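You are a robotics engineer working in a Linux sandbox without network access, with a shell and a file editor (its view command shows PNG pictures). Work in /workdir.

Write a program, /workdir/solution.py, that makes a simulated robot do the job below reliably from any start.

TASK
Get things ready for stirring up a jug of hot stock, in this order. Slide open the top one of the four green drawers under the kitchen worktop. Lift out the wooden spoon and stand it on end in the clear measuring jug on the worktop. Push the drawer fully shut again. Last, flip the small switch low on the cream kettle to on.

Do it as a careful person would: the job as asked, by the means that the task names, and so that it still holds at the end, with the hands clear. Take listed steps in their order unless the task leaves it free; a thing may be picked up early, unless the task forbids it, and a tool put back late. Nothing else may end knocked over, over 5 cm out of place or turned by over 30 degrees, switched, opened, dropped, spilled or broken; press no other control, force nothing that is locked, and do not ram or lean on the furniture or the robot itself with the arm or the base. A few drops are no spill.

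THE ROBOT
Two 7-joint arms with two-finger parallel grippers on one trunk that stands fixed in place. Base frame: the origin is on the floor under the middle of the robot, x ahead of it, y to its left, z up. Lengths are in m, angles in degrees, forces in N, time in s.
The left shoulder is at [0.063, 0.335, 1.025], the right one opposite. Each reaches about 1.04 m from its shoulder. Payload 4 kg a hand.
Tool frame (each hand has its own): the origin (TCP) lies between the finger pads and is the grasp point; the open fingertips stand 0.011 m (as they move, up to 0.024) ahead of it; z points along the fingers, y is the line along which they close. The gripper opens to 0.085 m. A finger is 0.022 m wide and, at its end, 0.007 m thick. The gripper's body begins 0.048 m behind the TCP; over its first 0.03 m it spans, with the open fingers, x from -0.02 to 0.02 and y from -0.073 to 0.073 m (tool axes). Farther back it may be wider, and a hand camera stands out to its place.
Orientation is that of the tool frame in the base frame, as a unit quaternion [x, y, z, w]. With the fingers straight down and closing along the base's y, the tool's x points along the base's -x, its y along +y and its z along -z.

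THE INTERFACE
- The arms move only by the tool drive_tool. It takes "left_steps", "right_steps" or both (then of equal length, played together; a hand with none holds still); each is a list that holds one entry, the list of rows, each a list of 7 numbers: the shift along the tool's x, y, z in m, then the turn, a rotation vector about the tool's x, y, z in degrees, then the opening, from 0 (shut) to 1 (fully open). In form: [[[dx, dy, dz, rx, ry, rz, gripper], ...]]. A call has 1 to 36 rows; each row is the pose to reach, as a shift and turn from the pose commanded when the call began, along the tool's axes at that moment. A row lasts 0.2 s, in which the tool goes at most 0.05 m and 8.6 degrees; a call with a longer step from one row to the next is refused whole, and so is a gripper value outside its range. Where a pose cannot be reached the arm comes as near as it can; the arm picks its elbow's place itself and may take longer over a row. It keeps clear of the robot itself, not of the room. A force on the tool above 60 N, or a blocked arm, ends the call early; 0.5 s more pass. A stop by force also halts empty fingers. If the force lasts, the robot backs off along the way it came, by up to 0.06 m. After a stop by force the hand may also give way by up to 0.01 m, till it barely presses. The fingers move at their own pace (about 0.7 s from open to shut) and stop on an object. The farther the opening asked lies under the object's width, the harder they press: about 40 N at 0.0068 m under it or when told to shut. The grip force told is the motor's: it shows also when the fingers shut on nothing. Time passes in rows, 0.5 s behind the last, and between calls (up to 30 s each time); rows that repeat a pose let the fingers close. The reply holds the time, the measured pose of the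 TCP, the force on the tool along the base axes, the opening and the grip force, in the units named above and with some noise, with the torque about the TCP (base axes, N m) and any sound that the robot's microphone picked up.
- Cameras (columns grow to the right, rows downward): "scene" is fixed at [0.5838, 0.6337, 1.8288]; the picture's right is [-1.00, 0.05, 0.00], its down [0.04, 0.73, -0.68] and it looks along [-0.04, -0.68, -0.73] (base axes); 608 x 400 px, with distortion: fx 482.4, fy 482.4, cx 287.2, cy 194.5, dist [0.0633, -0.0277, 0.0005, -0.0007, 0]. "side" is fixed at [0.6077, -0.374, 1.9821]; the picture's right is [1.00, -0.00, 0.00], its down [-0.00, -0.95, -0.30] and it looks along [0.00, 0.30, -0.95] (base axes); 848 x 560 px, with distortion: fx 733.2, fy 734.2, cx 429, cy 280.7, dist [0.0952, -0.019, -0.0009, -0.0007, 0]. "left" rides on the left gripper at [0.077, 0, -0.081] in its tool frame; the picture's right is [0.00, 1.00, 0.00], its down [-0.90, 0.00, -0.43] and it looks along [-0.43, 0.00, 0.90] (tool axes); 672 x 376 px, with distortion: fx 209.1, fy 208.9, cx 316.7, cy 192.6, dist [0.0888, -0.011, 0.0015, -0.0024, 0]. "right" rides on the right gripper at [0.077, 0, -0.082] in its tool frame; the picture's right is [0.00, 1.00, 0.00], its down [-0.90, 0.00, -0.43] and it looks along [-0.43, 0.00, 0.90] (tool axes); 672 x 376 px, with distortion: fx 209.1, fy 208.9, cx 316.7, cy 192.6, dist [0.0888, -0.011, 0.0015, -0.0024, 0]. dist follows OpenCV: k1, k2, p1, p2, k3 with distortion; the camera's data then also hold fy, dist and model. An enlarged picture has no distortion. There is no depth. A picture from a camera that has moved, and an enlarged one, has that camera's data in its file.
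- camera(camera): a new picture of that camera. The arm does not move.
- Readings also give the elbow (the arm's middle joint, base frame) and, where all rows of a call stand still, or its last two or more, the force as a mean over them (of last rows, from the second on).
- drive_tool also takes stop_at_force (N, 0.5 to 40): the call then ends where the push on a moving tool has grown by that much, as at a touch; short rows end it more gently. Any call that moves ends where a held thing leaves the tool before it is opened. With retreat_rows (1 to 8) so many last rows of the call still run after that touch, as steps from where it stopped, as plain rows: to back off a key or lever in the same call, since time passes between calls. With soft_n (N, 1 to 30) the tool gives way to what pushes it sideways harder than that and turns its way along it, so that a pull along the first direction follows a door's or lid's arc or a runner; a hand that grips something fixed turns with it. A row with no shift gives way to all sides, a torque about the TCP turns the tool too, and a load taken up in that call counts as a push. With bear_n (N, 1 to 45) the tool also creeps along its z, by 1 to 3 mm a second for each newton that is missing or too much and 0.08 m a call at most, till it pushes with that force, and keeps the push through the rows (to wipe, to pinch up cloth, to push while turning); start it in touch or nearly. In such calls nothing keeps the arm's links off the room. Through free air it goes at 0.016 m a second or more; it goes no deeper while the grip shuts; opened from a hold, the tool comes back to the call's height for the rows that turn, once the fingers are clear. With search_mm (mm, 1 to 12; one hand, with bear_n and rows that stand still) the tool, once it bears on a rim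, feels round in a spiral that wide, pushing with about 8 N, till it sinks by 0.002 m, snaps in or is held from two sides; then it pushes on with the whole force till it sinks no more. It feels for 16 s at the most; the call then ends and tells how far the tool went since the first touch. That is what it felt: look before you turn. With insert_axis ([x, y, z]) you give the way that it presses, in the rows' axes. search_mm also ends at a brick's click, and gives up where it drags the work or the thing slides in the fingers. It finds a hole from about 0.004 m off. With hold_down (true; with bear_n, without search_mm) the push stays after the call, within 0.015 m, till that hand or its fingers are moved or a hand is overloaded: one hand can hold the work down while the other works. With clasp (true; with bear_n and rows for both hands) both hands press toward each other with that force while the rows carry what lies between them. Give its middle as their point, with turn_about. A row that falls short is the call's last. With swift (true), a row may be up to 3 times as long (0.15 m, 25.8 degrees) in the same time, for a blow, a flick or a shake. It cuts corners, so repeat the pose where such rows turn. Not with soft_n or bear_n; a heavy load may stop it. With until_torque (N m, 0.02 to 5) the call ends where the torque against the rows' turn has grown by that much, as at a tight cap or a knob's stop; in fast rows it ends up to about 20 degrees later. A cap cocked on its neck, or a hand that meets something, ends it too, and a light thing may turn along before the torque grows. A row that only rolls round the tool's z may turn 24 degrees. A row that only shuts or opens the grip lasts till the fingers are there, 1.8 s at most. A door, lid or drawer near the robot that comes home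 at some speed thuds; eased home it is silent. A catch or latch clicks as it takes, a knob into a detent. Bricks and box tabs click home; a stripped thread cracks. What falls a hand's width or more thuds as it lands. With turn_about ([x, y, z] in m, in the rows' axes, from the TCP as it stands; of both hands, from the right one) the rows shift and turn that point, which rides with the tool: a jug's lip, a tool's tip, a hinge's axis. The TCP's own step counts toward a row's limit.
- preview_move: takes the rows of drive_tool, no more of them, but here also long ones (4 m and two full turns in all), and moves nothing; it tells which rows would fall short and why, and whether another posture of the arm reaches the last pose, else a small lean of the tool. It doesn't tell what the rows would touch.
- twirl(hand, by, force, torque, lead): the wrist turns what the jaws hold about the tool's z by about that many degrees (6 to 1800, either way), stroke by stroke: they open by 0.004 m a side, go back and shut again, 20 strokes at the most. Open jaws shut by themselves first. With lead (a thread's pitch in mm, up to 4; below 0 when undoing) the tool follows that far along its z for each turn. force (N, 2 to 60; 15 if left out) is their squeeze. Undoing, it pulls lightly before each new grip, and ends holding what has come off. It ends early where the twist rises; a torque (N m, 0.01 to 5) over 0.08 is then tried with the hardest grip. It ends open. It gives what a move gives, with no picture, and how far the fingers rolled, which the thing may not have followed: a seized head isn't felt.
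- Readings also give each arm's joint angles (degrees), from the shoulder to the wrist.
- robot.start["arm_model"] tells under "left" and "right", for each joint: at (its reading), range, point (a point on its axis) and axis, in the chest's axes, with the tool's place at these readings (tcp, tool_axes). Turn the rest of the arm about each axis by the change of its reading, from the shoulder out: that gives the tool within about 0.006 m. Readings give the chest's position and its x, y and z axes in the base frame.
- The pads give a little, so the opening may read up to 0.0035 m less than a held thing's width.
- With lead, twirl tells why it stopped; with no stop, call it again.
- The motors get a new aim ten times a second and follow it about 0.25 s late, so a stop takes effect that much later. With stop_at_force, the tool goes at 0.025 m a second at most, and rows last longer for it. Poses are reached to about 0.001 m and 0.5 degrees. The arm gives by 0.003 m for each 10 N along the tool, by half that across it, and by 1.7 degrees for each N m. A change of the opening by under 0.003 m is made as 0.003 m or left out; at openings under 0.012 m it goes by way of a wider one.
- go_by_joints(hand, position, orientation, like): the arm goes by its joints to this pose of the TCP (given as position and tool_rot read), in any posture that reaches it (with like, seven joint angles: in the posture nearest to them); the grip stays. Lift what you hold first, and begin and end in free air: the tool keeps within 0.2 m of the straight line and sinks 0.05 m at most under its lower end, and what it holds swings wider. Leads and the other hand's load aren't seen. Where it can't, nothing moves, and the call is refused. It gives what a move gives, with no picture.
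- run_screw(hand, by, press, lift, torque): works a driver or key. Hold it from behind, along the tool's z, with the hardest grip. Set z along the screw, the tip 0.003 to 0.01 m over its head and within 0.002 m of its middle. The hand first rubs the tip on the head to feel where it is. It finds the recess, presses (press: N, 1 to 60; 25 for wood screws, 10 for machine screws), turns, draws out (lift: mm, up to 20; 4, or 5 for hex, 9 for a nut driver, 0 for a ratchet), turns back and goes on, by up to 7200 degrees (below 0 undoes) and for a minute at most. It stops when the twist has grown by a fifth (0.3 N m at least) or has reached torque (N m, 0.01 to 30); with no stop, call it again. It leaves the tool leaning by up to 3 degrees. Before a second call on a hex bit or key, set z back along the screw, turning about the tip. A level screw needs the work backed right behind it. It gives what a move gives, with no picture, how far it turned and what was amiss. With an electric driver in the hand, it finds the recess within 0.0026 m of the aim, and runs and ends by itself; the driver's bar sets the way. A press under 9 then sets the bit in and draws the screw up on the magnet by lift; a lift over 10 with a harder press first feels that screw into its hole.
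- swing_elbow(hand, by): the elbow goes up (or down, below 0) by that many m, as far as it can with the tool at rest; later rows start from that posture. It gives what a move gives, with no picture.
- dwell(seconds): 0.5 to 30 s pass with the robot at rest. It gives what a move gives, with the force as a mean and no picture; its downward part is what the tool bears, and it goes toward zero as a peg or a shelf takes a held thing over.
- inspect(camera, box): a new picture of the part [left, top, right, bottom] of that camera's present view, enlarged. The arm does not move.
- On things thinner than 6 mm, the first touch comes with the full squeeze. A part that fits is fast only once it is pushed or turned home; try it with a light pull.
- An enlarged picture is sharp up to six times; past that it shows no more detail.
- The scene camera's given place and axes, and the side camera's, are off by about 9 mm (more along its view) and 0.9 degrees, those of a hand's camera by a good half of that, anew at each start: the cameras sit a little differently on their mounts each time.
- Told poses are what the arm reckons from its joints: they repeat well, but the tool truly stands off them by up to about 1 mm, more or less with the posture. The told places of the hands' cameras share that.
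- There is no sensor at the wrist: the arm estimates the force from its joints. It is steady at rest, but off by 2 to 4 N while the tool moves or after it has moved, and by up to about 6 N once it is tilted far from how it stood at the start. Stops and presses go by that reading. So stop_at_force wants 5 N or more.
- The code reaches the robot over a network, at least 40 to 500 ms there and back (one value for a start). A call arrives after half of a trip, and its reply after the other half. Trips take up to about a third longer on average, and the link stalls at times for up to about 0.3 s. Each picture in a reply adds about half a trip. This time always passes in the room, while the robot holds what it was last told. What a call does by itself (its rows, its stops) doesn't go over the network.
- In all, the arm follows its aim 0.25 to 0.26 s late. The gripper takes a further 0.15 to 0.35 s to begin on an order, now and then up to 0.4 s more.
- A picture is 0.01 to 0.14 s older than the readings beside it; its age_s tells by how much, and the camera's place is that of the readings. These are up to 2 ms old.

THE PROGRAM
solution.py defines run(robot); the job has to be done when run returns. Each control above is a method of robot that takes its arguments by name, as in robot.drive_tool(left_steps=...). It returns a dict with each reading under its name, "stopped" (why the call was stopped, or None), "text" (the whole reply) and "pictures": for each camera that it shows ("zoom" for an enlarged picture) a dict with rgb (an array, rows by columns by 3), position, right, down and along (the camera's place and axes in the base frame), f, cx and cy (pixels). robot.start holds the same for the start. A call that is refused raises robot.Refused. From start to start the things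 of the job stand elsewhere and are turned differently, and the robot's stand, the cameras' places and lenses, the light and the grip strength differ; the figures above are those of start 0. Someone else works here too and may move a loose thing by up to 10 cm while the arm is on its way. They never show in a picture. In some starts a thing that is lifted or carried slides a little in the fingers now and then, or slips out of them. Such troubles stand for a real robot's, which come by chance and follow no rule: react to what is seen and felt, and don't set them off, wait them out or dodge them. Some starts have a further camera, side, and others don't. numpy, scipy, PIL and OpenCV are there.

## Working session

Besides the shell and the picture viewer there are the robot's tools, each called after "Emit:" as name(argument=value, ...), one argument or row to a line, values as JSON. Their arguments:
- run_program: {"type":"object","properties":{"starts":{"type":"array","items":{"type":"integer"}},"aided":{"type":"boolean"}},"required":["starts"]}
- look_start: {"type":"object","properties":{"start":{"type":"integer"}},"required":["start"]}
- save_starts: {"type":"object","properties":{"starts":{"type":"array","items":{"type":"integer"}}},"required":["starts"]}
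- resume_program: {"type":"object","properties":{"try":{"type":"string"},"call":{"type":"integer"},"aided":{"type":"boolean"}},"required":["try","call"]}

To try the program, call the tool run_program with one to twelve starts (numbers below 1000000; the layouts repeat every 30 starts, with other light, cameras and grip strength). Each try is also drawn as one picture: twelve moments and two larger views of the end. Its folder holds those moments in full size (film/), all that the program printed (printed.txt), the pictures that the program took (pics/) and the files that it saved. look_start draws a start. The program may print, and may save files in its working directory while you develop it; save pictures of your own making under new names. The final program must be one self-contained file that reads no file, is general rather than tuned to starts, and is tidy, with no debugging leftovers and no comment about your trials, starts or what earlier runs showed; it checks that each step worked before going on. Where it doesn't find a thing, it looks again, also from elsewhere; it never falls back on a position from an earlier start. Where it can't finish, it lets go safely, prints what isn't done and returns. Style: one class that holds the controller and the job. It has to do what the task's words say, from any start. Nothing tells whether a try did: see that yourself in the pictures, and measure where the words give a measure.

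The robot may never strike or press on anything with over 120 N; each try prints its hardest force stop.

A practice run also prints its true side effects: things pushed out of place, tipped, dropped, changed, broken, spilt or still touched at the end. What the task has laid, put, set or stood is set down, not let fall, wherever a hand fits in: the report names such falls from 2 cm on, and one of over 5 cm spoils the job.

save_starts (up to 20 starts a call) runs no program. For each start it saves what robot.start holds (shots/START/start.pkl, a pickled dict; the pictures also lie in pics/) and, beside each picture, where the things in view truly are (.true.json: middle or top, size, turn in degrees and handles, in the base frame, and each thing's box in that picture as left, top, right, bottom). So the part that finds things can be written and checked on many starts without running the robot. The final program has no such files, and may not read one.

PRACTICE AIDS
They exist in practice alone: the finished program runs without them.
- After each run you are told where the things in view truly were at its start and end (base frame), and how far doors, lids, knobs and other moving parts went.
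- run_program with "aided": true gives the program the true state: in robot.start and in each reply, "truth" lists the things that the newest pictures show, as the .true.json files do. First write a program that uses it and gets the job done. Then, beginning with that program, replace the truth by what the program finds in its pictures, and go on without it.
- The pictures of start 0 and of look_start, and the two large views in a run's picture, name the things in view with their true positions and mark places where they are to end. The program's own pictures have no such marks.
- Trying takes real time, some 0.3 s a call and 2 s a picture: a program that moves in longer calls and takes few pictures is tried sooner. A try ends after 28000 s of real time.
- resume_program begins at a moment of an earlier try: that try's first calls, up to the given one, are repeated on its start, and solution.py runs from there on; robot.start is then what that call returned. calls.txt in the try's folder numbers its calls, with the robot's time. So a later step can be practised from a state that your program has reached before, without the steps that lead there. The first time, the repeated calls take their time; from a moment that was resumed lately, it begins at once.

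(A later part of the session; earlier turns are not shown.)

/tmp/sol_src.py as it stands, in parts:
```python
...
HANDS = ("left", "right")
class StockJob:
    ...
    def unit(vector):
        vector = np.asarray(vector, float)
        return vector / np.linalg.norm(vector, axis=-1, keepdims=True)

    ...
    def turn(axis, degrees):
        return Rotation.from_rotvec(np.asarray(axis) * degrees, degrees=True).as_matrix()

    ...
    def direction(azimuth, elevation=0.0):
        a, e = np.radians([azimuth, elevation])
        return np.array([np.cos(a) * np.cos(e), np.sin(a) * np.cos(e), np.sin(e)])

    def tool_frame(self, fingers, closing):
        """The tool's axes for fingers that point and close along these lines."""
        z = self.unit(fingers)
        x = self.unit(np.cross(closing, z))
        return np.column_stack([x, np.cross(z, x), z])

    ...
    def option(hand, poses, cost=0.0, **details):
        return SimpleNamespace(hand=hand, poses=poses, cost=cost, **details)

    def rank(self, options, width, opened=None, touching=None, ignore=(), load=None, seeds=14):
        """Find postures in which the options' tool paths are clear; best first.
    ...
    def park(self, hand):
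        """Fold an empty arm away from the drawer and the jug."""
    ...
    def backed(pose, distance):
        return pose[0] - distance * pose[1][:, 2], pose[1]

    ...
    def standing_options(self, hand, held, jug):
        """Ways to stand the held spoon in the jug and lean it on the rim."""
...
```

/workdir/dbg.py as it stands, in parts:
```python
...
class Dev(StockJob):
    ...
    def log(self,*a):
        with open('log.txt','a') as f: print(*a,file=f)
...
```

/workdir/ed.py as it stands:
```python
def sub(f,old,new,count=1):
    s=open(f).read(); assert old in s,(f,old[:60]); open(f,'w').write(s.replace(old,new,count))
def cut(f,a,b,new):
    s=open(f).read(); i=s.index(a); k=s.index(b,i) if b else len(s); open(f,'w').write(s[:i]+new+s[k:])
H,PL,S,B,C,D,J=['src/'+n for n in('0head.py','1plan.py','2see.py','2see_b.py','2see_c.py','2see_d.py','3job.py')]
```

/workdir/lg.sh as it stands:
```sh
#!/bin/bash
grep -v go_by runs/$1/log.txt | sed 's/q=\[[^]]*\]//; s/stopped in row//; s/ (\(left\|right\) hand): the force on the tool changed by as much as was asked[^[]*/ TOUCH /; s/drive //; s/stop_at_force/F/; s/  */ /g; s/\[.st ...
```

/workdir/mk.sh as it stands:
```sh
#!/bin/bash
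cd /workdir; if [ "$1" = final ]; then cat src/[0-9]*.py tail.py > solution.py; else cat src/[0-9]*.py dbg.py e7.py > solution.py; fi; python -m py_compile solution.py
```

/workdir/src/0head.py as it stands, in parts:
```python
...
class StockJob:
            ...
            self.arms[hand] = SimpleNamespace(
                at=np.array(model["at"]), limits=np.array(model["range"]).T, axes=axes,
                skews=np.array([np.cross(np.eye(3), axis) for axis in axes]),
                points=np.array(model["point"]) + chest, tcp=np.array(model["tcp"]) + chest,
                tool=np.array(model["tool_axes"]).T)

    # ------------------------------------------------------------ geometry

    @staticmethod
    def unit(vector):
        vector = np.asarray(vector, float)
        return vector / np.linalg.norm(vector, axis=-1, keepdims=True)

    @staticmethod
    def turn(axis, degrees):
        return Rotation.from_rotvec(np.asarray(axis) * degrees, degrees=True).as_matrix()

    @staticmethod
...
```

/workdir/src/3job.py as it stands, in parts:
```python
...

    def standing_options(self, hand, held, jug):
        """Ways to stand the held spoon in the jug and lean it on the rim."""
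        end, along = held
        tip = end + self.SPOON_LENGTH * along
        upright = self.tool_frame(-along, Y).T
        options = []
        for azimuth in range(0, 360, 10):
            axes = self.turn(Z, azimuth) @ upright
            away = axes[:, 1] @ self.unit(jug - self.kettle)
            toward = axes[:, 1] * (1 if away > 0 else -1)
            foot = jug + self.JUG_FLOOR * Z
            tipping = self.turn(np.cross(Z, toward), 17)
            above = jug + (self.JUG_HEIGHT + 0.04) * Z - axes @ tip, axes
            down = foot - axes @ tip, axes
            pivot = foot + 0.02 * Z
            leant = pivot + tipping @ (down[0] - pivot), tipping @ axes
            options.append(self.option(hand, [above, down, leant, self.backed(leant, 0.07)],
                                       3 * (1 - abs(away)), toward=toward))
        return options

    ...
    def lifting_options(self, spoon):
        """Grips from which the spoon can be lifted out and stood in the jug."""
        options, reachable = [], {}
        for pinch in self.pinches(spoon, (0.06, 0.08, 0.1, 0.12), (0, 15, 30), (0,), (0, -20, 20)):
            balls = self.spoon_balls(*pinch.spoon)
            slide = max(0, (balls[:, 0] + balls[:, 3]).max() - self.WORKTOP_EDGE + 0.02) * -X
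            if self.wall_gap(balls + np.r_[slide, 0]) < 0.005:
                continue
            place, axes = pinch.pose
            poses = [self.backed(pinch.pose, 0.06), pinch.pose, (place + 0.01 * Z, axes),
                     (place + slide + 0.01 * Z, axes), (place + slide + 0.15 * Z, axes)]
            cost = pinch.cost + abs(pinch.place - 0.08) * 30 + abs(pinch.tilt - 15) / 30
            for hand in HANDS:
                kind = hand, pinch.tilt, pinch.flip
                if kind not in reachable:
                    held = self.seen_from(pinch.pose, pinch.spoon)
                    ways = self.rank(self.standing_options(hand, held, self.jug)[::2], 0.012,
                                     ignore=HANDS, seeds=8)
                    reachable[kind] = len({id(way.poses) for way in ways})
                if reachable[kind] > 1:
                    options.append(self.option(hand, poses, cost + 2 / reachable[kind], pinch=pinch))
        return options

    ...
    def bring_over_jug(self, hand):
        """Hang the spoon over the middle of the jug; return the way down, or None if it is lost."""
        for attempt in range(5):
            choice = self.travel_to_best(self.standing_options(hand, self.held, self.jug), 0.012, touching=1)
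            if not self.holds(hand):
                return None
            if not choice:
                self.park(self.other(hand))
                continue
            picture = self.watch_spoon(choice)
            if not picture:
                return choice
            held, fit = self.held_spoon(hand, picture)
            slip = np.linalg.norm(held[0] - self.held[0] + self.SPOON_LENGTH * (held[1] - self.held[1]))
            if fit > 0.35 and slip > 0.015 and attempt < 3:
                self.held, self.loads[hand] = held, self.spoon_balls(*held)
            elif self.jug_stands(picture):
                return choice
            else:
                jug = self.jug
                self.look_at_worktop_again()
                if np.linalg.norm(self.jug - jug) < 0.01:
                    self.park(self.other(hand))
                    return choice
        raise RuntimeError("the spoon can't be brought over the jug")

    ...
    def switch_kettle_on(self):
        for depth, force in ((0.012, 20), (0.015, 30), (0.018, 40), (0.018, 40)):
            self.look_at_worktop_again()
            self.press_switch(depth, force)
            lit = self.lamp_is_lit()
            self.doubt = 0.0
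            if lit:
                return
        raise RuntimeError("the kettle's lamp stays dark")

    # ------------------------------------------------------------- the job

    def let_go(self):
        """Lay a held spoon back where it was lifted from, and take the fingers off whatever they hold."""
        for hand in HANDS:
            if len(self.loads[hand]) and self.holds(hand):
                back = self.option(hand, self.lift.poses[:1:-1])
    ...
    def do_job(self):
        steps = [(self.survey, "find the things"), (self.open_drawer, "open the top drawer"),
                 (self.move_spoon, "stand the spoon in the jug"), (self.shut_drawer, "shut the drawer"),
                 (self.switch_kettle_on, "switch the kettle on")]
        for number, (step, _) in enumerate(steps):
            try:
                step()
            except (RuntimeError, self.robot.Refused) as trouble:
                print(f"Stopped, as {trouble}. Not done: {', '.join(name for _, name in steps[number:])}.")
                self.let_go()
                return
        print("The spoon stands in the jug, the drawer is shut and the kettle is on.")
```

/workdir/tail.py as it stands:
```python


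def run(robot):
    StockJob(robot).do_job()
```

View /workdir/runs/016_start36/film.png

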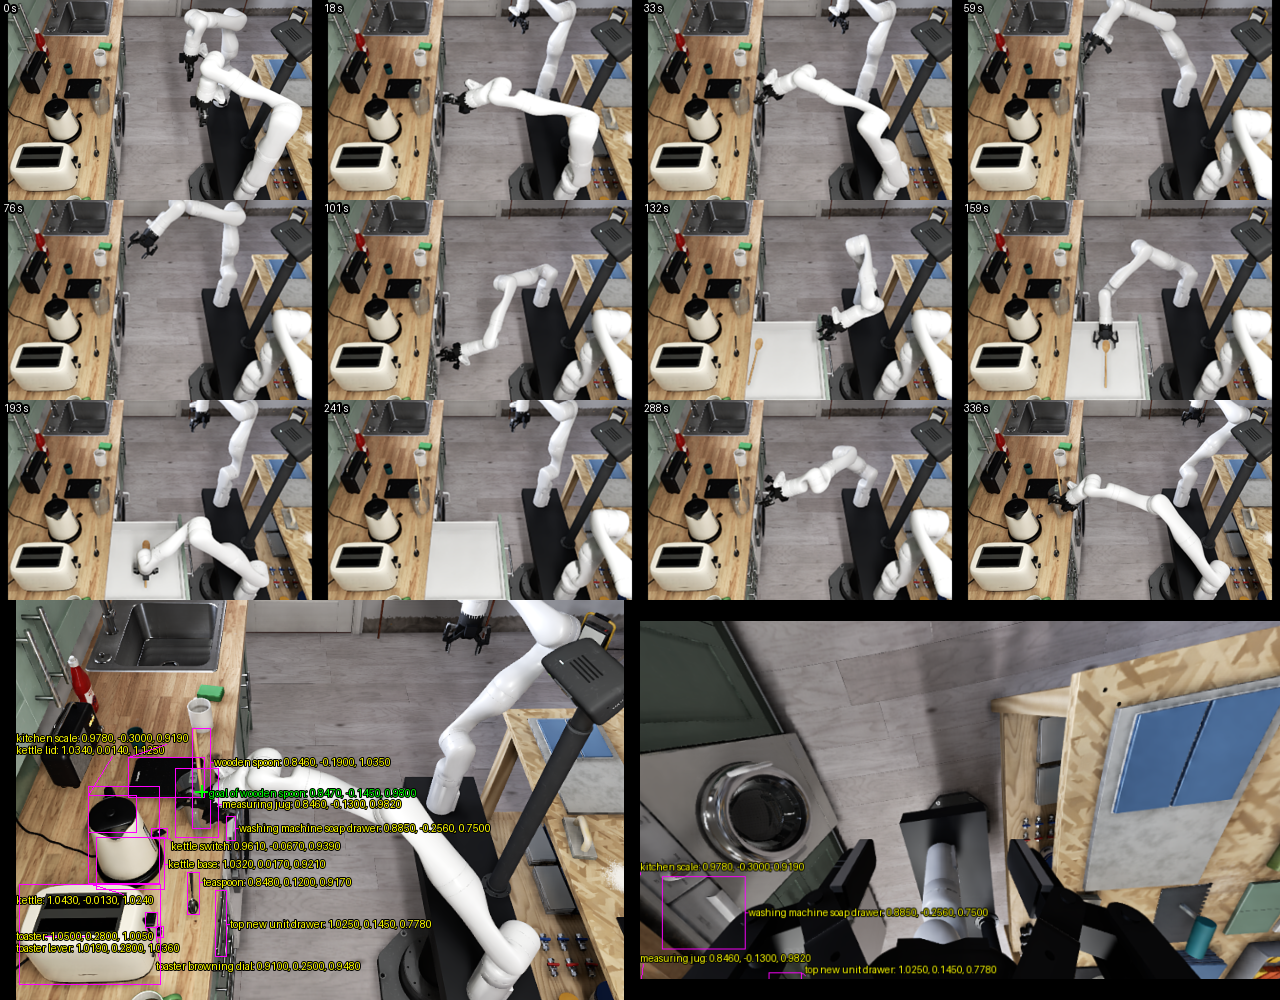

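```bash
cd /workdir && cat > /tmp/e.py <<'EOF'
import sys; sys.path.insert(0,'/workdir')
from ed import *
cut(J,'    def standing_options(self','    @staticmethod\n    def seen_from','''    def standing_options(self, hand, held):
        """Ways to stand the held spoon in the jug and lean it on the rim, off the spout and the kettle."""
        end, along = held
        tip, foot = end + self.SPOON_LENGTH * along, self.jug + self.JUG_FLOOR * Z
        upright = self.tool_frame(-along, Y).T
        options = []
        for azimuth in range(0, 360, 10):
            axes = self.turn(Z, azimuth) @ upright
            away = axes[:, 1] @ self.unit(self.jug - self.kettle)
            toward = axes[:, 1] * (1 if away > 0 else -1)
            tipping, pivot = self.turn(np.cross(Z, toward), 15), foot + 0.02 * Z
            above = self.jug + (self.JUG_HEIGHT + 0.04) * Z - axes @ tip, axes
            down = foot - axes @ tip, axes
            leant = pivot + 0.007 * toward + tipping @ (down[0] - pivot), tipping @ axes
            cost = 3 * (1 - abs(away)) + 3 * (toward @ self.direction(self.handle_azimuth) < -0.8)
            options.append(self.option(hand, [above, down, leant, self.backed(leant, 0.07)], cost, toward=toward))
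        return options

''')
sub(J,"""self.rank(self.standing_options(hand, held, self.jug)[::2], 0.012,
                                     ignore=HANDS, seeds=8)""","""self.rank(self.standing_options(hand, held)[::2], 0.012, ignore=HANDS, seeds=8)""")
sub(J,"self.standing_options(hand, self.held, self.jug)","self.standing_options(hand, self.held)")
sub(J,"""            if lit:
                return
        raise RuntimeError("the kettle's lamp stays dark")
""","""            if lit:
                return
        raise RuntimeError("the kettle's lamp stays dark")

    def stand_clear(self):
        for hand in HANDS:
            self.park(hand)
""")
sub(J,"""(self.switch_kettle_on, "switch the kettle on")]""","""(self.switch_kettle_on, "switch the kettle on"), (self.stand_clear, "fold the arms away")]""")
EOF
python /tmp/e.py; ./mk.sh; cat > sm.py <<'EOF'
"""one line per run: stage summary"""
import sys,re,glob
for d in sorted(glob.glob(f'runs/{sys.argv[1]}')):
    try: L=open(d+'/log.txt').read().split('\n')
    except OSError: print(d,'no log'); continue
    o=[]
    for l in L:
        f=lambda: re.findall(r'-?\d+\.?\d*',l.split(' ',2)[2])
        if l.startswith('>> rough'): o.append('v'+f()[0])
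        elif l.startswith('>> fit_bars'): o.append('fr('+','.join(f())+')')
        elif l.startswith('>> slide'): o.append(('d' if 'True' in l else 'D!')+f()[-1])
        elif l.startswith('>> pinch'): o.append(('lift' if l.endswith('5') else 'drag')+l.split()[2][0]+l.split()[3][1:])
        elif "('shape'" in l: v=f(); o.append(f'held({float(v[1]):.0f},{v[4]})')
        elif "'jug_body'" in l: v=f(); o.append(f'j({v[1]},{v[2]},{v[4]})')
        elif "'kettle_body'" in l: v=f(); o.append(f'k{v[4]}')
        elif l.startswith('>> standing'):
            import math; v=f(); o.append(f'lean{math.degrees(math.acos(-float(v[-1]))):.0f}@{math.degrees(math.atan2(-float(v[-2]),-float(v[-3]))):.0f}')
        elif l.startswith('>> bar'): v=f(); o.append(f'bar({v[0]},{v[3]})')
        elif l.startswith('>> lamp_glow'): o.append('L'+f()[0][:-2])
        elif 'NO WAY' in l: o.append('NOWAY:'+l.split()[3])
        elif 'REFUSED' in l: o.append('REF')
        elif 'left the tool' in l: o.append('SLIP')
        elif 'thud' in l: o.append('THUD')
        elif 'go_by' in l and re.search(r'stopped|blocked',l): o.append('GOSTOP')
        elif l.startswith('>> cpu'): o.append('t'+l.split()[-1])
    print(d[5:].replace('start',''),' '.join(o).replace('0.','.'))
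EOF
python sm.py '01[56]_*'
```

```text
015_35 v54 fr(.64,-4.8,-3.7,-.1) j(.069,-.286,.5) k.75 d.266 d.269 dragr.016 dragr.024 dragr.04 dragr.04 liftr.08 REF held(1,.79) j(.068,-.287,.5) lean20@-127 NOWAY:shut_drawer d.001 bar(-.0012,.91) j(.068,-.286,.45) k.68 L198 t559.0
015_36 v251 fr(.73,-4.1,-.4,.4) j(.068,-.289,.52) k.73 d.448 dragr.2 dragr.2 dragr.2 dragr.2 dragr.2 dragr.2 dragr.2 dragr.2 dragr.2 dragr.263 dragr.263 SLIP dragr.2 dragr.2 dragr.2 t58.3
015_40 v307 fr(.82,1.3,.1,-.1) j(.067,-.288,.48) k.72 d.447 liftr.08 REF REF held(-11,.7) held(0,.71) j(.066,-.289,.49) lean23@-125 NOWAY:shut_drawer t206.2
016_36 v252 REF REF fr(.65,-4.2,-1.1,.4) j(.068,-.289,.51) k.73 d.458 dragr.2 REF liftl.08 held(0,.63) j(.065,-.29,.38) lean36@-84 d.0 bar(-.0005,.93) j(.069,-.287,.42) k.71 L205 t335.6
016_37 v246 fr(.79,-5.0,-1.6,.5) j(.069,-.289,.48) k.7 d.458 liftr.08 held(0,.77) j(.067,-.29,.53) lean23@-120 d.0 bar(.0045,.91) j(.071,-.29,.42) k.65 REF REF L209 t332.6
016_38 v235 fr(.62,-.8,1.7,.3) j(.067,-.29,.49) k.76 d.459 liftr.08 held(1,.75) j(.066,-.292,.43) lean23@-138 d.001 bar(-.0022,.92) j(.069,-.289,.41) k.72 L169 t294.9
016_40 v307 fr(.81,1.5,.1,-.1) j(.067,-.289,.48) k.71 d.458 liftr.08 REF held(-0,.74) j(.066,-.29,.49) lean23@-131 d.001 bar(-.0038,.95) j(.068,-.289,.43) k.72 L224 t298.9
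```

Emit:
run_program(
  starts=[30,32,33,34,39,41,42,43,44,45,47,48],
  aided=true,
)

```text
start 30: the program ran to its end; ended at 367 s after 146 calls; force stops 0; side effects: none; picture: runs/017_start30/film.png
truly, at the start (base frame, m): top new unit drawer middle [0.975, 0.095, 0.778], slid to 0.0 (shut 0.0, open 0.475); measuring jug middle [0.797, -0.18, 0.982], turned 90.0 degrees; kettle switch middle [0.91, -0.118, 0.948], turned to 0.0 degrees (shut 0.0, open 14.0)
truly, at the end (base frame, m): top new unit drawer middle [0.975, 0.095, 0.778], slid to 0.0 (shut 0.0, open 0.475); wooden spoon middle [0.763, -0.233, 1.057], turned 45.0 degrees; measuring jug middle [0.797, -0.18, 0.982], turned 90.0 degrees; kettle switch middle [0.911, -0.117, 0.939], turned to 14.0 degrees (shut 0.0, open 14.0)
truly, parts that move: top new unit drawer slides from 0 (shut) to 475 (open) mm: 0 at the start, 0 to 459.1 on the way, 0 at the end; kettle switch turns from 0 (shut) to 14 (open) degrees: 0 at the start, 0 to 14 on the way, 14 at the end; kettle lid turns from 0 (shut) to 82 (open) degrees: -0 at the start, -0 to -0 on the way, -0 at the end; toaster browning dial turns from 0 (shut) to 250 (open) degrees: 100 at the start, 100 to 100 on the way, 100 at the end; toaster lever slides from 0 (shut) to 76 (open) mm: -0 at the start, -0 to -0 on the way, -0 at the end; toaster cancel button slides from 0 (shut) to 2 (open) mm: -0 at the start, -0 to -0 on the way, -0 at the end; microwave power dial turns from 0 (shut) to 180 (open) degrees: 180 at the start, 180 to 180 on the way, 180 at the end; microwave timer dial turns from 0 (shut) to 300 (open) degrees: 0 at the start, 0 to 0 on the way, 0 at the end
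The spoon stands in the jug, the drawer is shut and the kettle is on.

start 32: the program ran to its end; ended at 338 s after 143 calls; force stops 0; side effects: none; picture: runs/017_start32/film.png
truly, at the start (base frame, m): top new unit drawer middle [0.65, -0.658, 0.778], slid to 0.0 (shut 0.0, open 0.475); measuring jug middle [0.33, -0.726, 0.982], turned 45.0 degrees; kettle switch middle [0.454, -0.763, 0.948], turned to 0.0 degrees (shut 0.0, open 14.0); teaspoon middle [0.508, -0.55, 0.917], turned 55.0 degrees
truly, at the end (base frame, m): top new unit drawer middle [0.65, -0.658, 0.778], slid to 0.0 (shut 0.0, open 0.475); wooden spoon middle [0.271, -0.723, 1.057], turned -18.0 degrees; measuring jug middle [0.33, -0.726, 0.982], turned 45.0 degrees; kettle switch middle [0.455, -0.763, 0.939], turned to 14.0 degrees (shut 0.0, open 14.0); spot board with adhesive middle [-0.283, 0.467, 0.832], turned -135.0 degrees
truly, parts that move: top new unit drawer slides from 0 (shut) to 475 (open) mm: 0 at the start, 0 to 275.7 on the way, 0 at the end; kettle switch turns from 0 (shut) to 14 (open) degrees: 0 at the start, 0 to 14 on the way, 14 at the end; toaster browning dial turns from 0 (shut) to 250 (open) degrees: 100 at the start, 100 to 100 on the way, 100 at the end; kettle lid turns from 0 (shut) to 82 (open) degrees: -0 at the start, -0 to -0 on the way, -0 at the end; toaster cancel button slides from 0 (shut) to 2 (open) mm: -0 at the start, -0 to -0 on the way, -0 at the end; microwave power dial turns from 0 (shut) to 180 (open) degrees: 180 at the start, 180 to 180 on the way, 180 at the end; kitchen scale tare button slides from 0 (shut) to 2 (open) mm: -0 at the start, -0 to -0 on the way, -0 at the end; toaster lever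 slides from 0 (shut) to 76 (open) mm: -0 at the start, -0 to -0 on the way, -0 at the end
The spoon stands in the jug, the drawer is shut and the kettle is on.

start 33: the program ran to its end; ended at 424 s after 161 calls; force stops 0; side effects: none; picture: runs/017_start33/film.png
truly, at the start (base frame, m): top new unit drawer middle [0.725, 0.045, 0.778], slid to 0.0 (shut 0.0, open 0.475); measuring jug middle [0.547, -0.23, 0.982], turned 90.0 degrees; kettle switch middle [0.66, -0.168, 0.948], turned to 0.0 degrees (shut 0.0, open 14.0); teaspoon middle [0.548, 0.02, 0.917], turned 100.0 degrees; toaster browning dial middle [0.609, 0.15, 0.948], turned to 100.0 degrees (shut 0.0, open 250.0); toaster cancel button middle [0.613, 0.21, 0.948], slid to -0.0 (shut 0.0, open 0.002); toaster lever middle [0.719, 0.18, 1.036], slid to -0.0 (shut 0.0, open 0.076); microwave power dial middle [0.508, 0.507, 1.104], turned to 180.0 degrees (shut 0.0, open 180.0); mug middle [0.578, 0.35, 0.957], turned -150.0 degrees; kettle lid middle [0.734, -0.086, 1.125], turned to -0.0 degrees (shut 0.0, open 82.0)
truly, at the end (base frame, m): top new unit drawer middle [0.725, 0.045, 0.778], slid to 0.0 (shut 0.0, open 0.475); wooden spoon middle [0.501, -0.266, 1.057], turned 29.0 degrees; measuring jug middle [0.547, -0.23, 0.982], turned 90.0 degrees; kettle switch middle [0.661, -0.167, 0.939], turned to 14.0 degrees (shut 0.0, open 14.0)
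truly, parts that move: top new unit drawer slides from 0 (shut) to 475 (open) mm: 0 at the start, 0 to 339 on the way, 0 at the end; kettle switch turns from 0 (shut) to 14 (open) degrees: 0 at the start, 0 to 14 on the way, 14 at the end; toaster browning dial turns from 0 (shut) to 250 (open) degrees: 100 at the start, 100 to 100 on the way, 100 at the end; toaster cancel button slides from 0 (shut) to 2 (open) mm: -0 at the start, -0 to -0 on the way, -0 at the end; toaster lever slides from 0 (shut) to 76 (open) mm: -0 at the start, -0 to -0 on the way, -0 at the end; microwave power dial turns from 0 (shut) to 180 (open) degrees: 180 at the start, 180 to 180 on the way, 180 at the end; kettle lid turns from 0 (shut) to 82 (open) degrees: -0 at the start, -0 to -0 on the way, -0 at the end; kitchen scale tare button slides from 0 (shut) to 2 (open) mm: -0 at the start, -0 to -0 on the way, -0 at the end
The spoon stands in the jug, the drawer is shut and the kettle is on.

start 34: the program ran to its end; ended at 316 s after 127 calls; force stops 0; side effects: none; picture: runs/017_start34/film.png
truly, at the start (base frame, m): top new unit drawer middle [0.975, 0.095, 0.778], slid to 0.0 (shut 0.0, open 0.475); measuring jug middle [0.797, -0.18, 0.982], turned 90.0 degrees; kettle switch middle [0.91, -0.118, 0.948], turned to 0.0 degrees (shut 0.0, open 14.0)
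truly, at the end (base frame, m): top new unit drawer middle [0.975, 0.095, 0.778], slid to 0.0001 (shut 0.0, open 0.475); wooden spoon middle [0.763, -0.232, 1.057], turned 49.0 degrees; measuring jug middle [0.797, -0.18, 0.982], turned 90.0 degrees; kettle switch middle [0.911, -0.117, 0.939], turned to 14.0 degrees (shut 0.0, open 14.0)
truly, parts that move: top new unit drawer slides from 0 (shut) to 475 (open) mm: 0 at the start, 0 to 456.9 on the way, 0.1 at the end; kettle switch turns from 0 (shut) to 14 (open) degrees: 0 at the start, 0 to 14 on the way, 14 at the end; kettle lid turns from 0 (shut) to 82 (open) degrees: -0 at the start, -0 to -0 on the way, -0 at the end; toaster browning dial turns from 0 (shut) to 250 (open) degrees: 100 at the start, 100 to 100 on the way, 100 at the end; toaster cancel button slides from 0 (shut) to 2 (open) mm: -0 at the start, -0 to -0 on the way, -0 at the end; toaster lever slides from 0 (shut) to 76 (open) mm: -0 at the start, -0 to -0 on the way, -0 at the end; microwave power dial turns from 0 (shut) to 180 (open) degrees: 180 at the start, 180 to 180 on the way, 180 at the end; microwave timer dial turns from 0 (shut) to 300 (open) degrees: 0 at the start, 0 to 0 on the way, 0 at the end
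The spoon stands in the jug, the drawer is shut and the kettle is on.

start 39: the program ran to its end; ended at 357 s after 152 calls; force stops 0; side effects: none; picture: runs/017_start39/film.png
truly, at the start (base frame, m): top new unit drawer middle [0.686, -0.552, 0.778], slid to 0.0 (shut 0.0, open 0.475); measuring jug middle [0.365, -0.62, 0.982], turned 45.0 degrees; kettle switch middle [0.489, -0.657, 0.948], turned to 0.0 degrees (shut 0.0, open 14.0); teaspoon middle [0.543, -0.444, 0.917], turned 55.0 degrees; kettle lid middle [0.599, -0.65, 1.125], turned to -0.0 degrees (shut 0.0, open 82.0)
truly, at the end (base frame, m): top new unit drawer middle [0.686, -0.552, 0.778], slid to 0.0 (shut 0.0, open 0.475); wooden spoon middle [0.31, -0.607, 1.057], turned -24.0 degrees; measuring jug middle [0.365, -0.62, 0.982], turned 45.0 degrees; kettle switch middle [0.49, -0.656, 0.939], turned to 14.0 degrees (shut 0.0, open 14.0); spot board with adhesive middle [-0.247, 0.573, 0.832], turned -135.0 degrees; grout float middle [-0.453, 0.212, 0.855], turned 39.0 degrees
truly, parts that move: top new unit drawer slides from 0 (shut) to 475 (open) mm: 0 at the start, 0 to 254.5 on the way, 0 at the end; kettle switch turns from 0 (shut) to 14 (open) degrees: 0 at the start, 0 to 14 on the way, 14 at the end; kettle lid turns from 0 (shut) to 82 (open) degrees: -0 at the start, -0 to -0 on the way, -0 at the end; kitchen scale tare button slides from 0 (shut) to 2 (open) mm: -0 at the start, -0 to -0 on the way, -0 at the end; toaster browning dial turns from 0 (shut) to 250 (open) degrees: 100 at the start, 100 to 100 on the way, 100 at the end; toaster cancel button slides from 0 (shut) to 2 (open) mm: -0 at the start, -0 to -0 on the way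, -0 at the end; second new unit drawer slides from 0 (shut) to 475 (open) mm: 0 at the start, 0 to 0 on the way, 0 at the end; toaster lever slides from 0 (shut) to 76 (open) mm: -0 at the start, -0 to -0 on the way, -0 at the end
The spoon stands in the jug, the drawer is shut and the kettle is on.

start 41: the program ran to its end; ended at 370 s after 144 calls; force stops 0; side effects: none; picture: runs/017_start41/film.png
truly, at the start (base frame, m): top new unit drawer middle [0.925, -0.005, 0.778], slid to 0.0 (shut 0.0, open 0.475); measuring jug middle [0.747, -0.28, 0.982], turned 90.0 degrees; kettle switch middle [0.86, -0.218, 0.948], turned to 0.0 degrees (shut 0.0, open 14.0)
truly, at the end (base frame, m): top new unit drawer middle [0.925, -0.005, 0.778], slid to 0.0001 (shut 0.0, open 0.475); wooden spoon middle [0.702, -0.318, 1.057], turned 30.0 degrees; measuring jug middle [0.747, -0.28, 0.982], turned 90.0 degrees; kettle switch middle [0.861, -0.217, 0.939], turned to 14.0 degrees (shut 0.0, open 14.0)
truly, parts that move: top new unit drawer slides from 0 (shut) to 475 (open) mm: 0 at the start, 0 to 459.4 on the way, 0.1 at the end; kettle switch turns from 0 (shut) to 14 (open) degrees: 0 at the start, 0 to 14 on the way, 14 at the end; toaster browning dial turns from 0 (shut) to 250 (open) degrees: 100 at the start, 100 to 100 on the way, 100 at the end; toaster cancel button slides from 0 (shut) to 2 (open) mm: -0 at the start, -0 to -0 on the way, -0 at the end; kettle lid turns from 0 (shut) to 82 (open) degrees: -0 at the start, -0 to -0 on the way, -0 at the end; toaster lever slides from 0 (shut) to 76 (open) mm: -0 at the start, -0 to -0 on the way, -0 at the end; kitchen scale tare button slides from 0 (shut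) to 2 (open) mm: -0 at the start, -0 to -0 on the way, -0 at the end; microwave timer dial turns from 0 (shut) to 300 (open) degrees: 0 at the start, 0 to 0 on the way, 0 at the end
The spoon stands in the jug, the drawer is shut and the kettle is on.

start 42: the program ran to its end; ended at 293 s after 114 calls; force stops 0; side effects: none; picture: runs/017_start42/film.png
truly, at the start (base frame, m): top new unit drawer middle [0.925, 0.145, 0.778], slid to 0.0 (shut 0.0, open 0.475); measuring jug middle [0.747, -0.13, 0.982], turned 90.0 degrees; kettle switch middle [0.86, -0.068, 0.948], turned to 0.0 degrees (shut 0.0, open 14.0)
truly, at the end (base frame, m): top new unit drawer middle [0.925, 0.145, 0.778], slid to 0.0003 (shut 0.0, open 0.475); wooden spoon middle [0.711, -0.181, 1.057], turned 50.0 degrees; measuring jug middle [0.747, -0.13, 0.982], turned 90.0 degrees; kettle switch middle [0.861, -0.067, 0.939], turned to 14.0 degrees (shut 0.0, open 14.0)
truly, parts that move: top new unit drawer slides from 0 (shut) to 475 (open) mm: 0 at the start, 0 to 458.3 on the way, 0.3 at the end; kettle switch turns from 0 (shut) to 14 (open) degrees: 0 at the start, 0 to 14 on the way, 14 at the end; kettle lid turns from 0 (shut) to 82 (open) degrees: -0 at the start, -0 to -0 on the way, -0 at the end; toaster browning dial turns from 0 (shut) to 250 (open) degrees: 100 at the start, 100 to 100 on the way, 100 at the end; toaster lever slides from 0 (shut) to 76 (open) mm: -0 at the start, -0 to -0 on the way, -0 at the end; toaster cancel button slides from 0 (shut) to 2 (open) mm: -0 at the start, -0 to -0 on the way, -0 at the end; microwave power dial turns from 0 (shut) to 180 (open) degrees: 180 at the start, 180 to 180 on the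 way, 180 at the end; microwave timer dial turns from 0 (shut) to 300 (open) degrees: 0 at the start, 0 to 0 on the way, 0 at the end
The spoon stands in the jug, the drawer is shut and the kettle is on.

start 43: the program ran to its end; ended at 373 s after 137 calls; force stops 0; side effects: none; picture: runs/017_start43/film.png
truly, at the start (base frame, m): top new unit drawer middle [0.975, 0.095, 0.778], slid to 0.0 (shut 0.0, open 0.475); measuring jug middle [0.797, -0.18, 0.982], turned 90.0 degrees; kettle switch middle [0.91, -0.118, 0.948], turned to 0.0 degrees (shut 0.0, open 14.0)
truly, at the end (base frame, m): top new unit drawer middle [0.975, 0.095, 0.778], slid to 0.0 (shut 0.0, open 0.475); wooden spoon middle [0.756, -0.224, 1.057], turned 40.0 degrees; measuring jug middle [0.797, -0.18, 0.982], turned 90.0 degrees; kettle switch middle [0.911, -0.117, 0.939], turned to 14.0 degrees (shut 0.0, open 14.0)
truly, parts that move: top new unit drawer slides from 0 (shut) to 475 (open) mm: 0 at the start, 0 to 457.3 on the way, 0 at the end; kettle switch turns from 0 (shut) to 14 (open) degrees: 0 at the start, 0 to 14 on the way, 14 at the end; kettle lid turns from 0 (shut) to 82 (open) degrees: -0 at the start, -0 to -0 on the way, -0 at the end; toaster browning dial turns from 0 (shut) to 250 (open) degrees: 100 at the start, 100 to 100 on the way, 100 at the end; toaster lever slides from 0 (shut) to 76 (open) mm: -0 at the start, -0 to -0 on the way, -0 at the end; toaster cancel button slides from 0 (shut) to 2 (open) mm: -0 at the start, -0 to -0 on the way, -0 at the end; kitchen scale tare button slides from 0 (shut) to 2 (open) mm: -0 at the start, -0 to -0 on the way, -0 at the end; washing machine soap drawer slides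 from 0 (shut) to 200 (open) mm: 0 at the start, 0 to 0 on the way, 0 at the end
The spoon stands in the jug, the drawer is shut and the kettle is on.

start 44: the program ran to its end; ended at 288 s after 107 calls; force stops 0; side effects: none; picture: runs/017_start44/film.png
truly, at the start (base frame, m): top new unit drawer middle [0.925, 0.095, 0.778], slid to 0.0 (shut 0.0, open 0.475); measuring jug middle [0.747, -0.18, 0.982], turned 90.0 degrees; kettle switch middle [0.86, -0.118, 0.948], turned to 0.0 degrees (shut 0.0, open 14.0)
truly, at the end (base frame, m): top new unit drawer middle [0.468, 0.095, 0.778], slid to 0.4568 (shut 0.0, open 0.475); wooden spoon middle [0.685, 0.116, 0.767], turned 56.0 degrees; measuring jug middle [0.747, -0.18, 0.982], turned 90.0 degrees; kettle switch middle [0.86, -0.118, 0.948], turned to 0.0 degrees (shut 0.0, open 14.0); teaspoon middle [0.748, 0.07, 0.917], turned 100.0 degrees; toaster browning dial middle [0.809, 0.2, 0.948], turned to 100.0 degrees (shut 0.0, open 250.0); toaster cancel button middle [0.813, 0.26, 0.948], slid to -0.0 (shut 0.0, open 0.002); kettle base middle [0.932, -0.033, 0.921], turned -70.0 degrees; kettle middle [0.943, -0.062, 1.024], turned -70.0 degrees; second new unit drawer middle [0.925, 0.095, 0.635], slid to 0.0 (shut 0.0, open 0.475); washing machine soap drawer middle [0.785, -0.306, 0.75], slid to 0.0 (shut 0.0, open 0.2); toaster lever middle [0.919, 0.23, 1.036], slid to -0.0 (shut 0.0, open 0.076); toaster middle [0.95, 0.23, 1.005], turned -90.0 degrees; mug middle [0.778, 0.4, 0.957], turned -150.0 degrees; kettle lid middle [0.934, -0.036, 1.125], turned to -0.0 degrees (shut 0.0, open 82.0)
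truly, parts that move: top new unit drawer slides from 0 (shut) to 475 (open) mm: 0 at the start, 0 to 457.1 on the way, 456.8 at the end; kettle switch turns from 0 (shut) to 14 (open) degrees: 0 at the start, 0 to 0 on the way, 0 at the end; kettle lid turns from 0 (shut) to 82 (open) degrees: -0 at the start, -0 to -0 on the way, -0 at the end; toaster browning dial turns from 0 (shut) to 250 (open) degrees: 100 at the start, 100 to 100 on the way, 100 at the end; toaster lever slides from 0 (shut) to 76 (open) mm: -0 at the start, -0 to -0 on the way, -0 at the end; toaster cancel button slides from 0 (shut) to 2 (open) mm: -0 at the start, -0 to -0 on the way, -0 at the end; microwave timer dial turns from 0 (shut) to 300 (open) degrees: 0 at the start, 0 to 0 on the way, 0 at the end; microwave door turns from 0 (shut) to 100 (open) degrees: 0 at the start, 0 to 0 on the way, 0 at the end
Stopped, as the spoon can't be brought over the jug. Not done: stand the spoon in the jug, shut the drawer, switch the kettle on, fold the arms away.

start 45: the program ran to its end; ended at 320 s after 121 calls; force stops 0; side effects: none; picture: runs/017_start45/film.png
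truly, at the start (base frame, m): top new unit drawer middle [0.925, 0.045, 0.778], slid to 0.0 (shut 0.0, open 0.475); measuring jug middle [0.747, -0.23, 0.982], turned 90.0 degrees; kettle switch middle [0.86, -0.168, 0.948], turned to 0.0 degrees (shut 0.0, open 14.0)
truly, at the end (base frame, m): top new unit drawer middle [0.925, 0.045, 0.778], slid to 0.0 (shut 0.0, open 0.475); wooden spoon middle [0.711, -0.282, 1.057], turned 51.0 degrees; measuring jug middle [0.747, -0.23, 0.982], turned 90.0 degrees; kettle switch middle [0.861, -0.167, 0.939], turned to 14.0 degrees (shut 0.0, open 14.0)
truly, parts that move: top new unit drawer slides from 0 (shut) to 475 (open) mm: 0 at the start, 0 to 458.5 on the way, 0 at the end; kettle switch turns from 0 (shut) to 14 (open) degrees: 0 at the start, 0 to 14 on the way, 14 at the end; kettle lid turns from 0 (shut) to 82 (open) degrees: -0 at the start, -0 to -0 on the way, -0 at the end; toaster browning dial turns from 0 (shut) to 250 (open) degrees: 100 at the start, 100 to 100 on the way, 100 at the end; toaster lever slides from 0 (shut) to 76 (open) mm: -0 at the start, -0 to -0 on the way, -0 at the end; toaster cancel button slides from 0 (shut) to 2 (open) mm: -0 at the start, -0 to -0 on the way, -0 at the end; microwave power dial turns from 0 (shut) to 180 (open) degrees: 180 at the start, 180 to 180 on the way, 180 at the end; microwave timer dial turns from 0 (shut) to 300 (open) degrees: 0 at the start, 0 to 0 on the way, 0 at the end
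The spoon stands in the jug, the drawer is shut and the kettle is on.

start 47: the program ran to its end; ended at 326 s after 121 calls; force stops 0; side effects: none; picture: runs/017_start47/film.png
truly, at the start (base frame, m): top new unit drawer middle [1.075, 0.195, 0.778], slid to 0.0 (shut 0.0, open 0.475); measuring jug middle [0.897, -0.08, 0.982], turned 90.0 degrees; kettle switch middle [1.01, -0.018, 0.948], turned to 0.0 degrees (shut 0.0, open 14.0)
truly, at the end (base frame, m): top new unit drawer middle [1.075, 0.195, 0.778], slid to 0.0 (shut 0.0, open 0.475); wooden spoon middle [0.862, -0.133, 1.058], turned 47.0 degrees; measuring jug middle [0.897, -0.08, 0.982], turned 90.0 degrees; kettle switch middle [1.011, -0.017, 0.939], turned to 14.0 degrees (shut 0.0, open 14.0)
truly, parts that move: top new unit drawer slides from 0 (shut) to 475 (open) mm: 0 at the start, 0 to 457.4 on the way, 0 at the end; kettle switch turns from 0 (shut) to 14 (open) degrees: 0 at the start, 0 to 14 on the way, 14 at the end; kettle lid turns from 0 (shut) to 82 (open) degrees: -0 at the start, -0 to -0 on the way, -0 at the end; toaster browning dial turns from 0 (shut) to 250 (open) degrees: 100 at the start, 100 to 100 on the way, 100 at the end; microwave timer dial turns from 0 (shut) to 300 (open) degrees: 0 at the start, 0 to 0 on the way, 0 at the end; kitchen scale tare button slides from 0 (shut) to 2 (open) mm: -0 at the start, -0 to -0 on the way, -0 at the end; washing machine soap drawer slides from 0 (shut) to 200 (open) mm: 0 at the start, 0 to 0 on the way, 0 at the end; toaster cancel button slides from 0 (shut) to 2 (open) mm: -0 at the start, -0 to -0 on the way, -0 at the end
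The spoon stands in the jug, the drawer is shut and the kettle is on.

start 48: the program ran to its end; ended at 359 s after 146 calls; force stops 0; side effects: none; picture: runs/017_start48/film.png
truly, at the start (base frame, m): top new unit drawer middle [0.693, 0.332, 0.778], slid to 0.0 (shut 0.0, open 0.475); measuring jug middle [0.762, 0.012, 0.982], turned 135.0 degrees; kettle switch middle [0.798, 0.136, 0.948], turned to 0.0 degrees (shut 0.0, open 14.0); microwave power dial middle [0.214, 0.506, 1.104], turned to 180.0 degrees (shut 0.0, open 180.0); toaster cancel button middle [0.497, 0.37, 0.948], slid to -0.0 (shut 0.0, open 0.002); mug middle [0.373, 0.444, 0.957], turned -105.0 degrees; toaster browning dial middle [0.537, 0.325, 0.948], turned to 100.0 degrees (shut 0.0, open 250.0); microwave timer dial middle [0.214, 0.506, 1.007], turned to 0.0 degrees (shut 0.0, open 300.0); toaster lever middle [0.593, 0.424, 1.036], slid to -0.0 (shut 0.0, open 0.076); teaspoon middle [0.585, 0.19, 0.917], turned 145.0 degrees
truly, at the end (base frame, m): top new unit drawer middle [0.693, 0.332, 0.778], slid to 0.0 (shut 0.0, open 0.475); wooden spoon middle [0.756, -0.046, 1.057], turned 75.0 degrees; measuring jug middle [0.762, 0.012, 0.982], turned 135.0 degrees; kettle switch middle [0.798, 0.137, 0.939], turned to 14.0 degrees (shut 0.0, open 14.0); microwave door middle [0.071, 0.687, 1.051], turned to 0.0 degrees (shut 0.0, open 100.0); grout float middle [-0.071, -0.806, 0.855], turned 129.0 degrees; microwave power dial middle [0.214, 0.506, 1.104], turned to 180.0 degrees (shut 0.0, open 180.0); microwave timer dial middle [0.214, 0.506, 1.007], turned to 0.0 degrees (shut 0.0, open 300.0)
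truly, parts that move: top new unit drawer slides from 0 (shut) to 475 (open) mm: 0 at the start, 0 to 263.4 on the way, 0 at the end; kettle switch turns from 0 (shut) to 14 (open) degrees: 0 at the start, 0 to 14 on the way, 14 at the end; microwave power dial turns from 0 (shut) to 180 (open) degrees: 180 at the start, 180 to 180 on the way, 180 at the end; toaster cancel button slides from 0 (shut) to 2 (open) mm: -0 at the start, -0 to -0 on the way, -0 at the end; toaster browning dial turns from 0 (shut) to 250 (open) degrees: 100 at the start, 100 to 100 on the way, 100 at the end; microwave timer dial turns from 0 (shut) to 300 (open) degrees: 0 at the start, 0 to 0 on the way, 0 at the end; toaster lever slides from 0 (shut) to 76 (open) mm: -0 at the start, -0 to -0 on the way, -0 at the end; kettle lid turns from 0 (shut) to 82 (open) degrees: -0 at the start, -0 to -0 on the way, -0 at the end
The spoon stands in the jug, the drawer is shut and the kettle is on.
```

```bash
cd /workdir; python sm.py '017_*'; grep -h REFUSED runs/01[67]_*/log.txt | cut -c1-220 | sort | uniq -c | sort -rn | head; ./lg.sh 017_start44 150 | sed -n '15,200p'
```

```text
017_30 v157 fr(.79,-3.2,-1.2,.1) j(.069,-.289,.46) k.69 NOWAY:open_drawer d.458 liftl.08 held(-1,.77) j(.067,-.291,.4) lean20@-131 NOWAY:shut_drawer d.001 bar(-.0003,.88) j(.068,-.29,.42) k.65 L-2 L-13 j(.069,-.289,.42) k.67 L176 t367.1
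017_32 v182 REF REF fr(.67,-1.1,-.4,.1) j(.068,-.29,.52) k.74 d.276 dragr.024 liftr.06 NOWAY:watch_spoon lean20@-146 d.0 bar(-.0002,.92) j(.069,-.289,.45) k.75 L193 t338.1
017_33 v141 fr(.65,.1,-2.2,-.2) j(.067,-.287,.52) k.76 NOWAY:open_drawer d.337 liftl.08 SLIP liftl.08 liftl.08 held(-1,.78) j(.07,-.285,.42) lean20@-146 NOWAY:shut_drawer d.002 bar(-.0036,.91) j(.066,-.286,.4) k.76 L209 t423.4
017_34 v231 fr(.74,-.1,1.7,.1) j(.068,-.291,.5) k.72 NOWAY:open_drawer d.457 liftl.08 held(5,.81) held(-0,.73) j(.068,-.292,.39) lean22@-128 NOWAY:shut_drawer d.001 bar(.0037,.84) j(.069,-.289,.44) k.71 L205 t315.7
017_39 v216 fr(.72,-2.2,-.6,.1) j(.069,-.29,.49) k.7 d.255 dragr.263 liftr.08 held(-0,.71) j(.072,-.288,.43) lean20@-156 d.0 bar(-.0016,.89) j(.068,-.287,.41) k.74 L192 t356.8
017_41 v263 REF fr(.65,-4.2,1.4,.3) j(.069,-.291,.45) k.68 NOWAY:open_drawer d.457 liftl.12 held(1,.69) j(.072,-.29,.51) lean20@-148 REF d.0 bar(.0005,.89) j(.068,-.29,.41) k.64 REF L201 t369.9
017_42 v304 fr(.73,-1.1,-1.0,.1) j(.068,-.287,.48) k.78 d.459 liftr.1 held(0,.79) j(.066,-.288,.55) lean20@-126 d.0 bar(.0028,.84) j(.067,-.287,.39) k.79 L180 t293.2
017_43 v321 fr(.76,-.0,.9,-.4) j(.069,-.289,.46) k.64 NOWAY:open_drawer REF d.458 liftl.08 REF held(1,.79) j(.074,-.285,.38) lean20@-134 NOWAY:shut_drawer d.0 bar(-.0027,.92) j(.068,-.291,.4) k.66 L221 t372.6
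017_44 v149 fr(.76,-.3,.5,-.2) j(.068,-.287,.48) k.73 d.457 dragr.12 dragr.08 liftr.06 liftr.08 held(20,.43) NOWAY:bring_over_jug NOWAY:bring_over_jug NOWAY:bring_over_jug NOWAY:bring_over_jug t288.4
017_45 v273 fr(.72,-1.8,-1.6,-.0) j(.069,-.29,.51) k.74 d.458 liftr.08 held(-1,.77) j(.068,-.291,.52) lean20@-125 d.0 bar(.001,.94) j(.069,-.288,.42) k.69 L213 t32.4
017_47 v164 fr(.73,-2.2,-1.8,-.2) j(.069,-.289,.52) k.73 d.457 liftl.08 held(0,.79) j(.068,-.289,.43) lean18@-129 d.0 bar(-.004,.96) j(.066,-.285,.45) k.78 L203 t326.3
017_48 v229 fr(.58,-.8,1.4,-.0) j(.068,-.291,.53) k.77 d.264 dragr.263 dragr.2 liftr.08 held(-0,.81) j(.068,-.285,.43) REF lean20@-147 REF d.001 bar(.0025,.85) j(.067,-.289,.42) k.75 L200 t358.6
     15   REFUSED go_by_joints it found no way there; nothing moved
>> pick_up_spoon
>> find_spoon
 #43 t=107.0 r p=[-.495 .018 .817] F=[-1.9 .2 1.2] w=.085 
>> lying_spoon ([-.04,-.134,.766],[.21,.98,.0],[21.05,.65],('true',[-.036,-.126,.764],[.2,.98,.02]))
 #48 t=123.3 r p=[-.36 .04 1.074] F=[-.4 .6 -.9] w=.0402 
>> pinch right .12 40 3.2 [-.022,-.021,.785] 8
>> spoon_lies
>> lying_spoon ([-.046,-.137,.766],[.22,.98,.0],[14.77,.45],('true',[-.036,-.126,.764],[.2,.98,.02]))
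>> close_on_spoon
 #53 t=135.2 r p=[-.054 -.042 .831] F=[ .6 .1 -3.2] w=.0733 
 #54 t=139.0 r p=[-.022 -.02 .784] F=[ .3 .5 -3. ] w=.0733 {'F': 8} 
 #55 t=141.2 r p=[-.019 -.019 .796] F=[-1. .5 8.6] w=.0 
 #56 t=143.5 r p=[-.019 -.019 .796] F=[ .4 .5 -3.4] w=.0733 
 #57 t=144.8 r p=[-.051 -.041 .827] F=[ .7 .2 -2.9] w=.0733 
>> find_spoon
 #58 t=147.1 r p=[-.051 -.041 .827] F=[ .4 .1 -3.1] w=.085 
>> lying_spoon ([-.048,-.127,.766],[.28,.96,.0],[20.03,.66],('true',[-.042,-.122,.765],[.26,.96,.02]))
 #63 t=164.5 r p=[-.289 -.04 1.112] F=[ 1.2 1.5 -2.3] w=.0402 
>> pinch right .08 30 2.4 [-.03,-.054,.786] 8
>> spoon_lies
>> lying_spoon ([-.045,-.124,.766],[.27,.96,.0],[13.36,.65],('true',[-.042,-.122,.765],[.26,.96,.02]))
>> close_on_spoon
 #66 t=170.9 r p=[-.052 -.074 .838] F=[-.1 2.2 -2.5] w=.0585 
 #67 t=174.7 r p=[-.03 -.054 .786] F=[ .1 .9 -1.2] w=.0581 {'F': 8} 
 #68 t=176.3 r p=[-.028 -.052 .797] F=[-.9 .1 9.8] w=.0 
 #69 t=179.1 r p=[-.028 -.052 .797] F=[-.6 .6 -3.3] w=.0585 
 #70 t=180.3 r p=[-.052 -.072 .834] F=[ 1. .9 -3.4] w=.0585 
>> find_spoon
 #71 t=182.6 r p=[-.052 -.071 .833] F=[ .3 1.5 -3.3] w=.085 
>> lying_spoon ([-.056,-.12,.766],[.35,.94,.0],[17.88,.62],('true',[-.051,-.118,.764],[.33,.94,.02]))
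 #74 t=190.9 r p=[-.289 -.04 1.112] F=[ .8 .7 -1.9] w=.0402 
>> pinch right .06 30 1.0 [-.039,-.068,.786] 5
>> spoon_lies
>> lying_spoon ([-.052,-.116,.766],[.34,.94,.0],[9.89,.83],('true',[-.051,-.118,.764],[.33,.94,.02]))
>> close_on_spoon
 #77 t=198.0 r p=[-.059 -.091 .838] F=[-.2 .9 -3.9] w=.0472 
 #78 t=201.8 r p=[-.039 -.068 .786] F=[ .4 .9 -3. ] w=.0472 {'F': 8} 
 #79 t=203.4 r p=[-.035 -.067 .796] F=[ .4 -.3 9.7] w=.0 
 #80 t=205.8 r p=[-.035 -.067 .796] F=[ 1.1 1.7 -2.9] w=.0472 
 #81 t=207.0 r p=[-.057 -.089 .833] F=[ 1.4 1.3 -3.1] w=.0472 
>> find_spoon
 #82 t=209.5 r p=[-.056 -.089 .833] F=[-. 2.1 -3.3] w=.085 
>> lying_spoon ([-.06,-.111,.766],[.45,.89,.0],[19.82,.76],('true',[-.057,-.114,.764],[.43,.9,.02]))
 #85 t=219.1 r p=[-.289 -.04 1.112] F=[ .6 .6 -2.5] w=.0402 
>> pinch right .08 30 1.2 [-.029,-.044,.786] 5
>> spoon_lies
>> lying_spoon ([-.06,-.113,.766],[.45,.89,.0],[10.69,.73],('true',[-.057,-.114,.764],[.43,.9,.02]))
>> close_on_spoon
 #88 t=225.7 r p=[-.051 -.065 .838] F=[-.5 2.4 -2.8] w=.0468 
 #89 t=229.5 r p=[-.03 -.043 .785] F=[ .8 2.1 -1.7] w=.0468 {'F': 8} 
 #90 t=230.9 r p=[-.03 -.043 .789] F=[-.7 -1.2 2.7] w=.014 
 #91 t=235.9 r p=[-.191 -.044 .933] F=[ .8 1.4 -5. ] w=.0121 
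>> bring_over_jug
>> watch_spoon
>> match ('shape',1,[19.75,.025,.011],.43)
>> NO WAY bring_over_jug 36
>> NO WAY bring_over_jug 36
>> NO WAY bring_over_jug 36
>> NO WAY bring_over_jug 36
>> let_go
 #104 t=279.8 r p=[-.157 -.043 .796] F=[-.7 .6 -4. ] w=.0121 {'F': 5} 
 #105 t=285.5 r p=[-.041 -.042 .797] F=[ .6 2.2 -.9] w=.0 {'F': 5} 25 TOUCH [ as far along as the tool got"]
 #106 t=287.1 r p=[-.041 -.042 .796] F=[ .7 1. -2.5] w=.0402 
 #107 t=288.4 r p=[-.061 -.062 .843] F=[-.3 1.5 -3. ] w=.0402 
>> cpu 39 t 288.4
```

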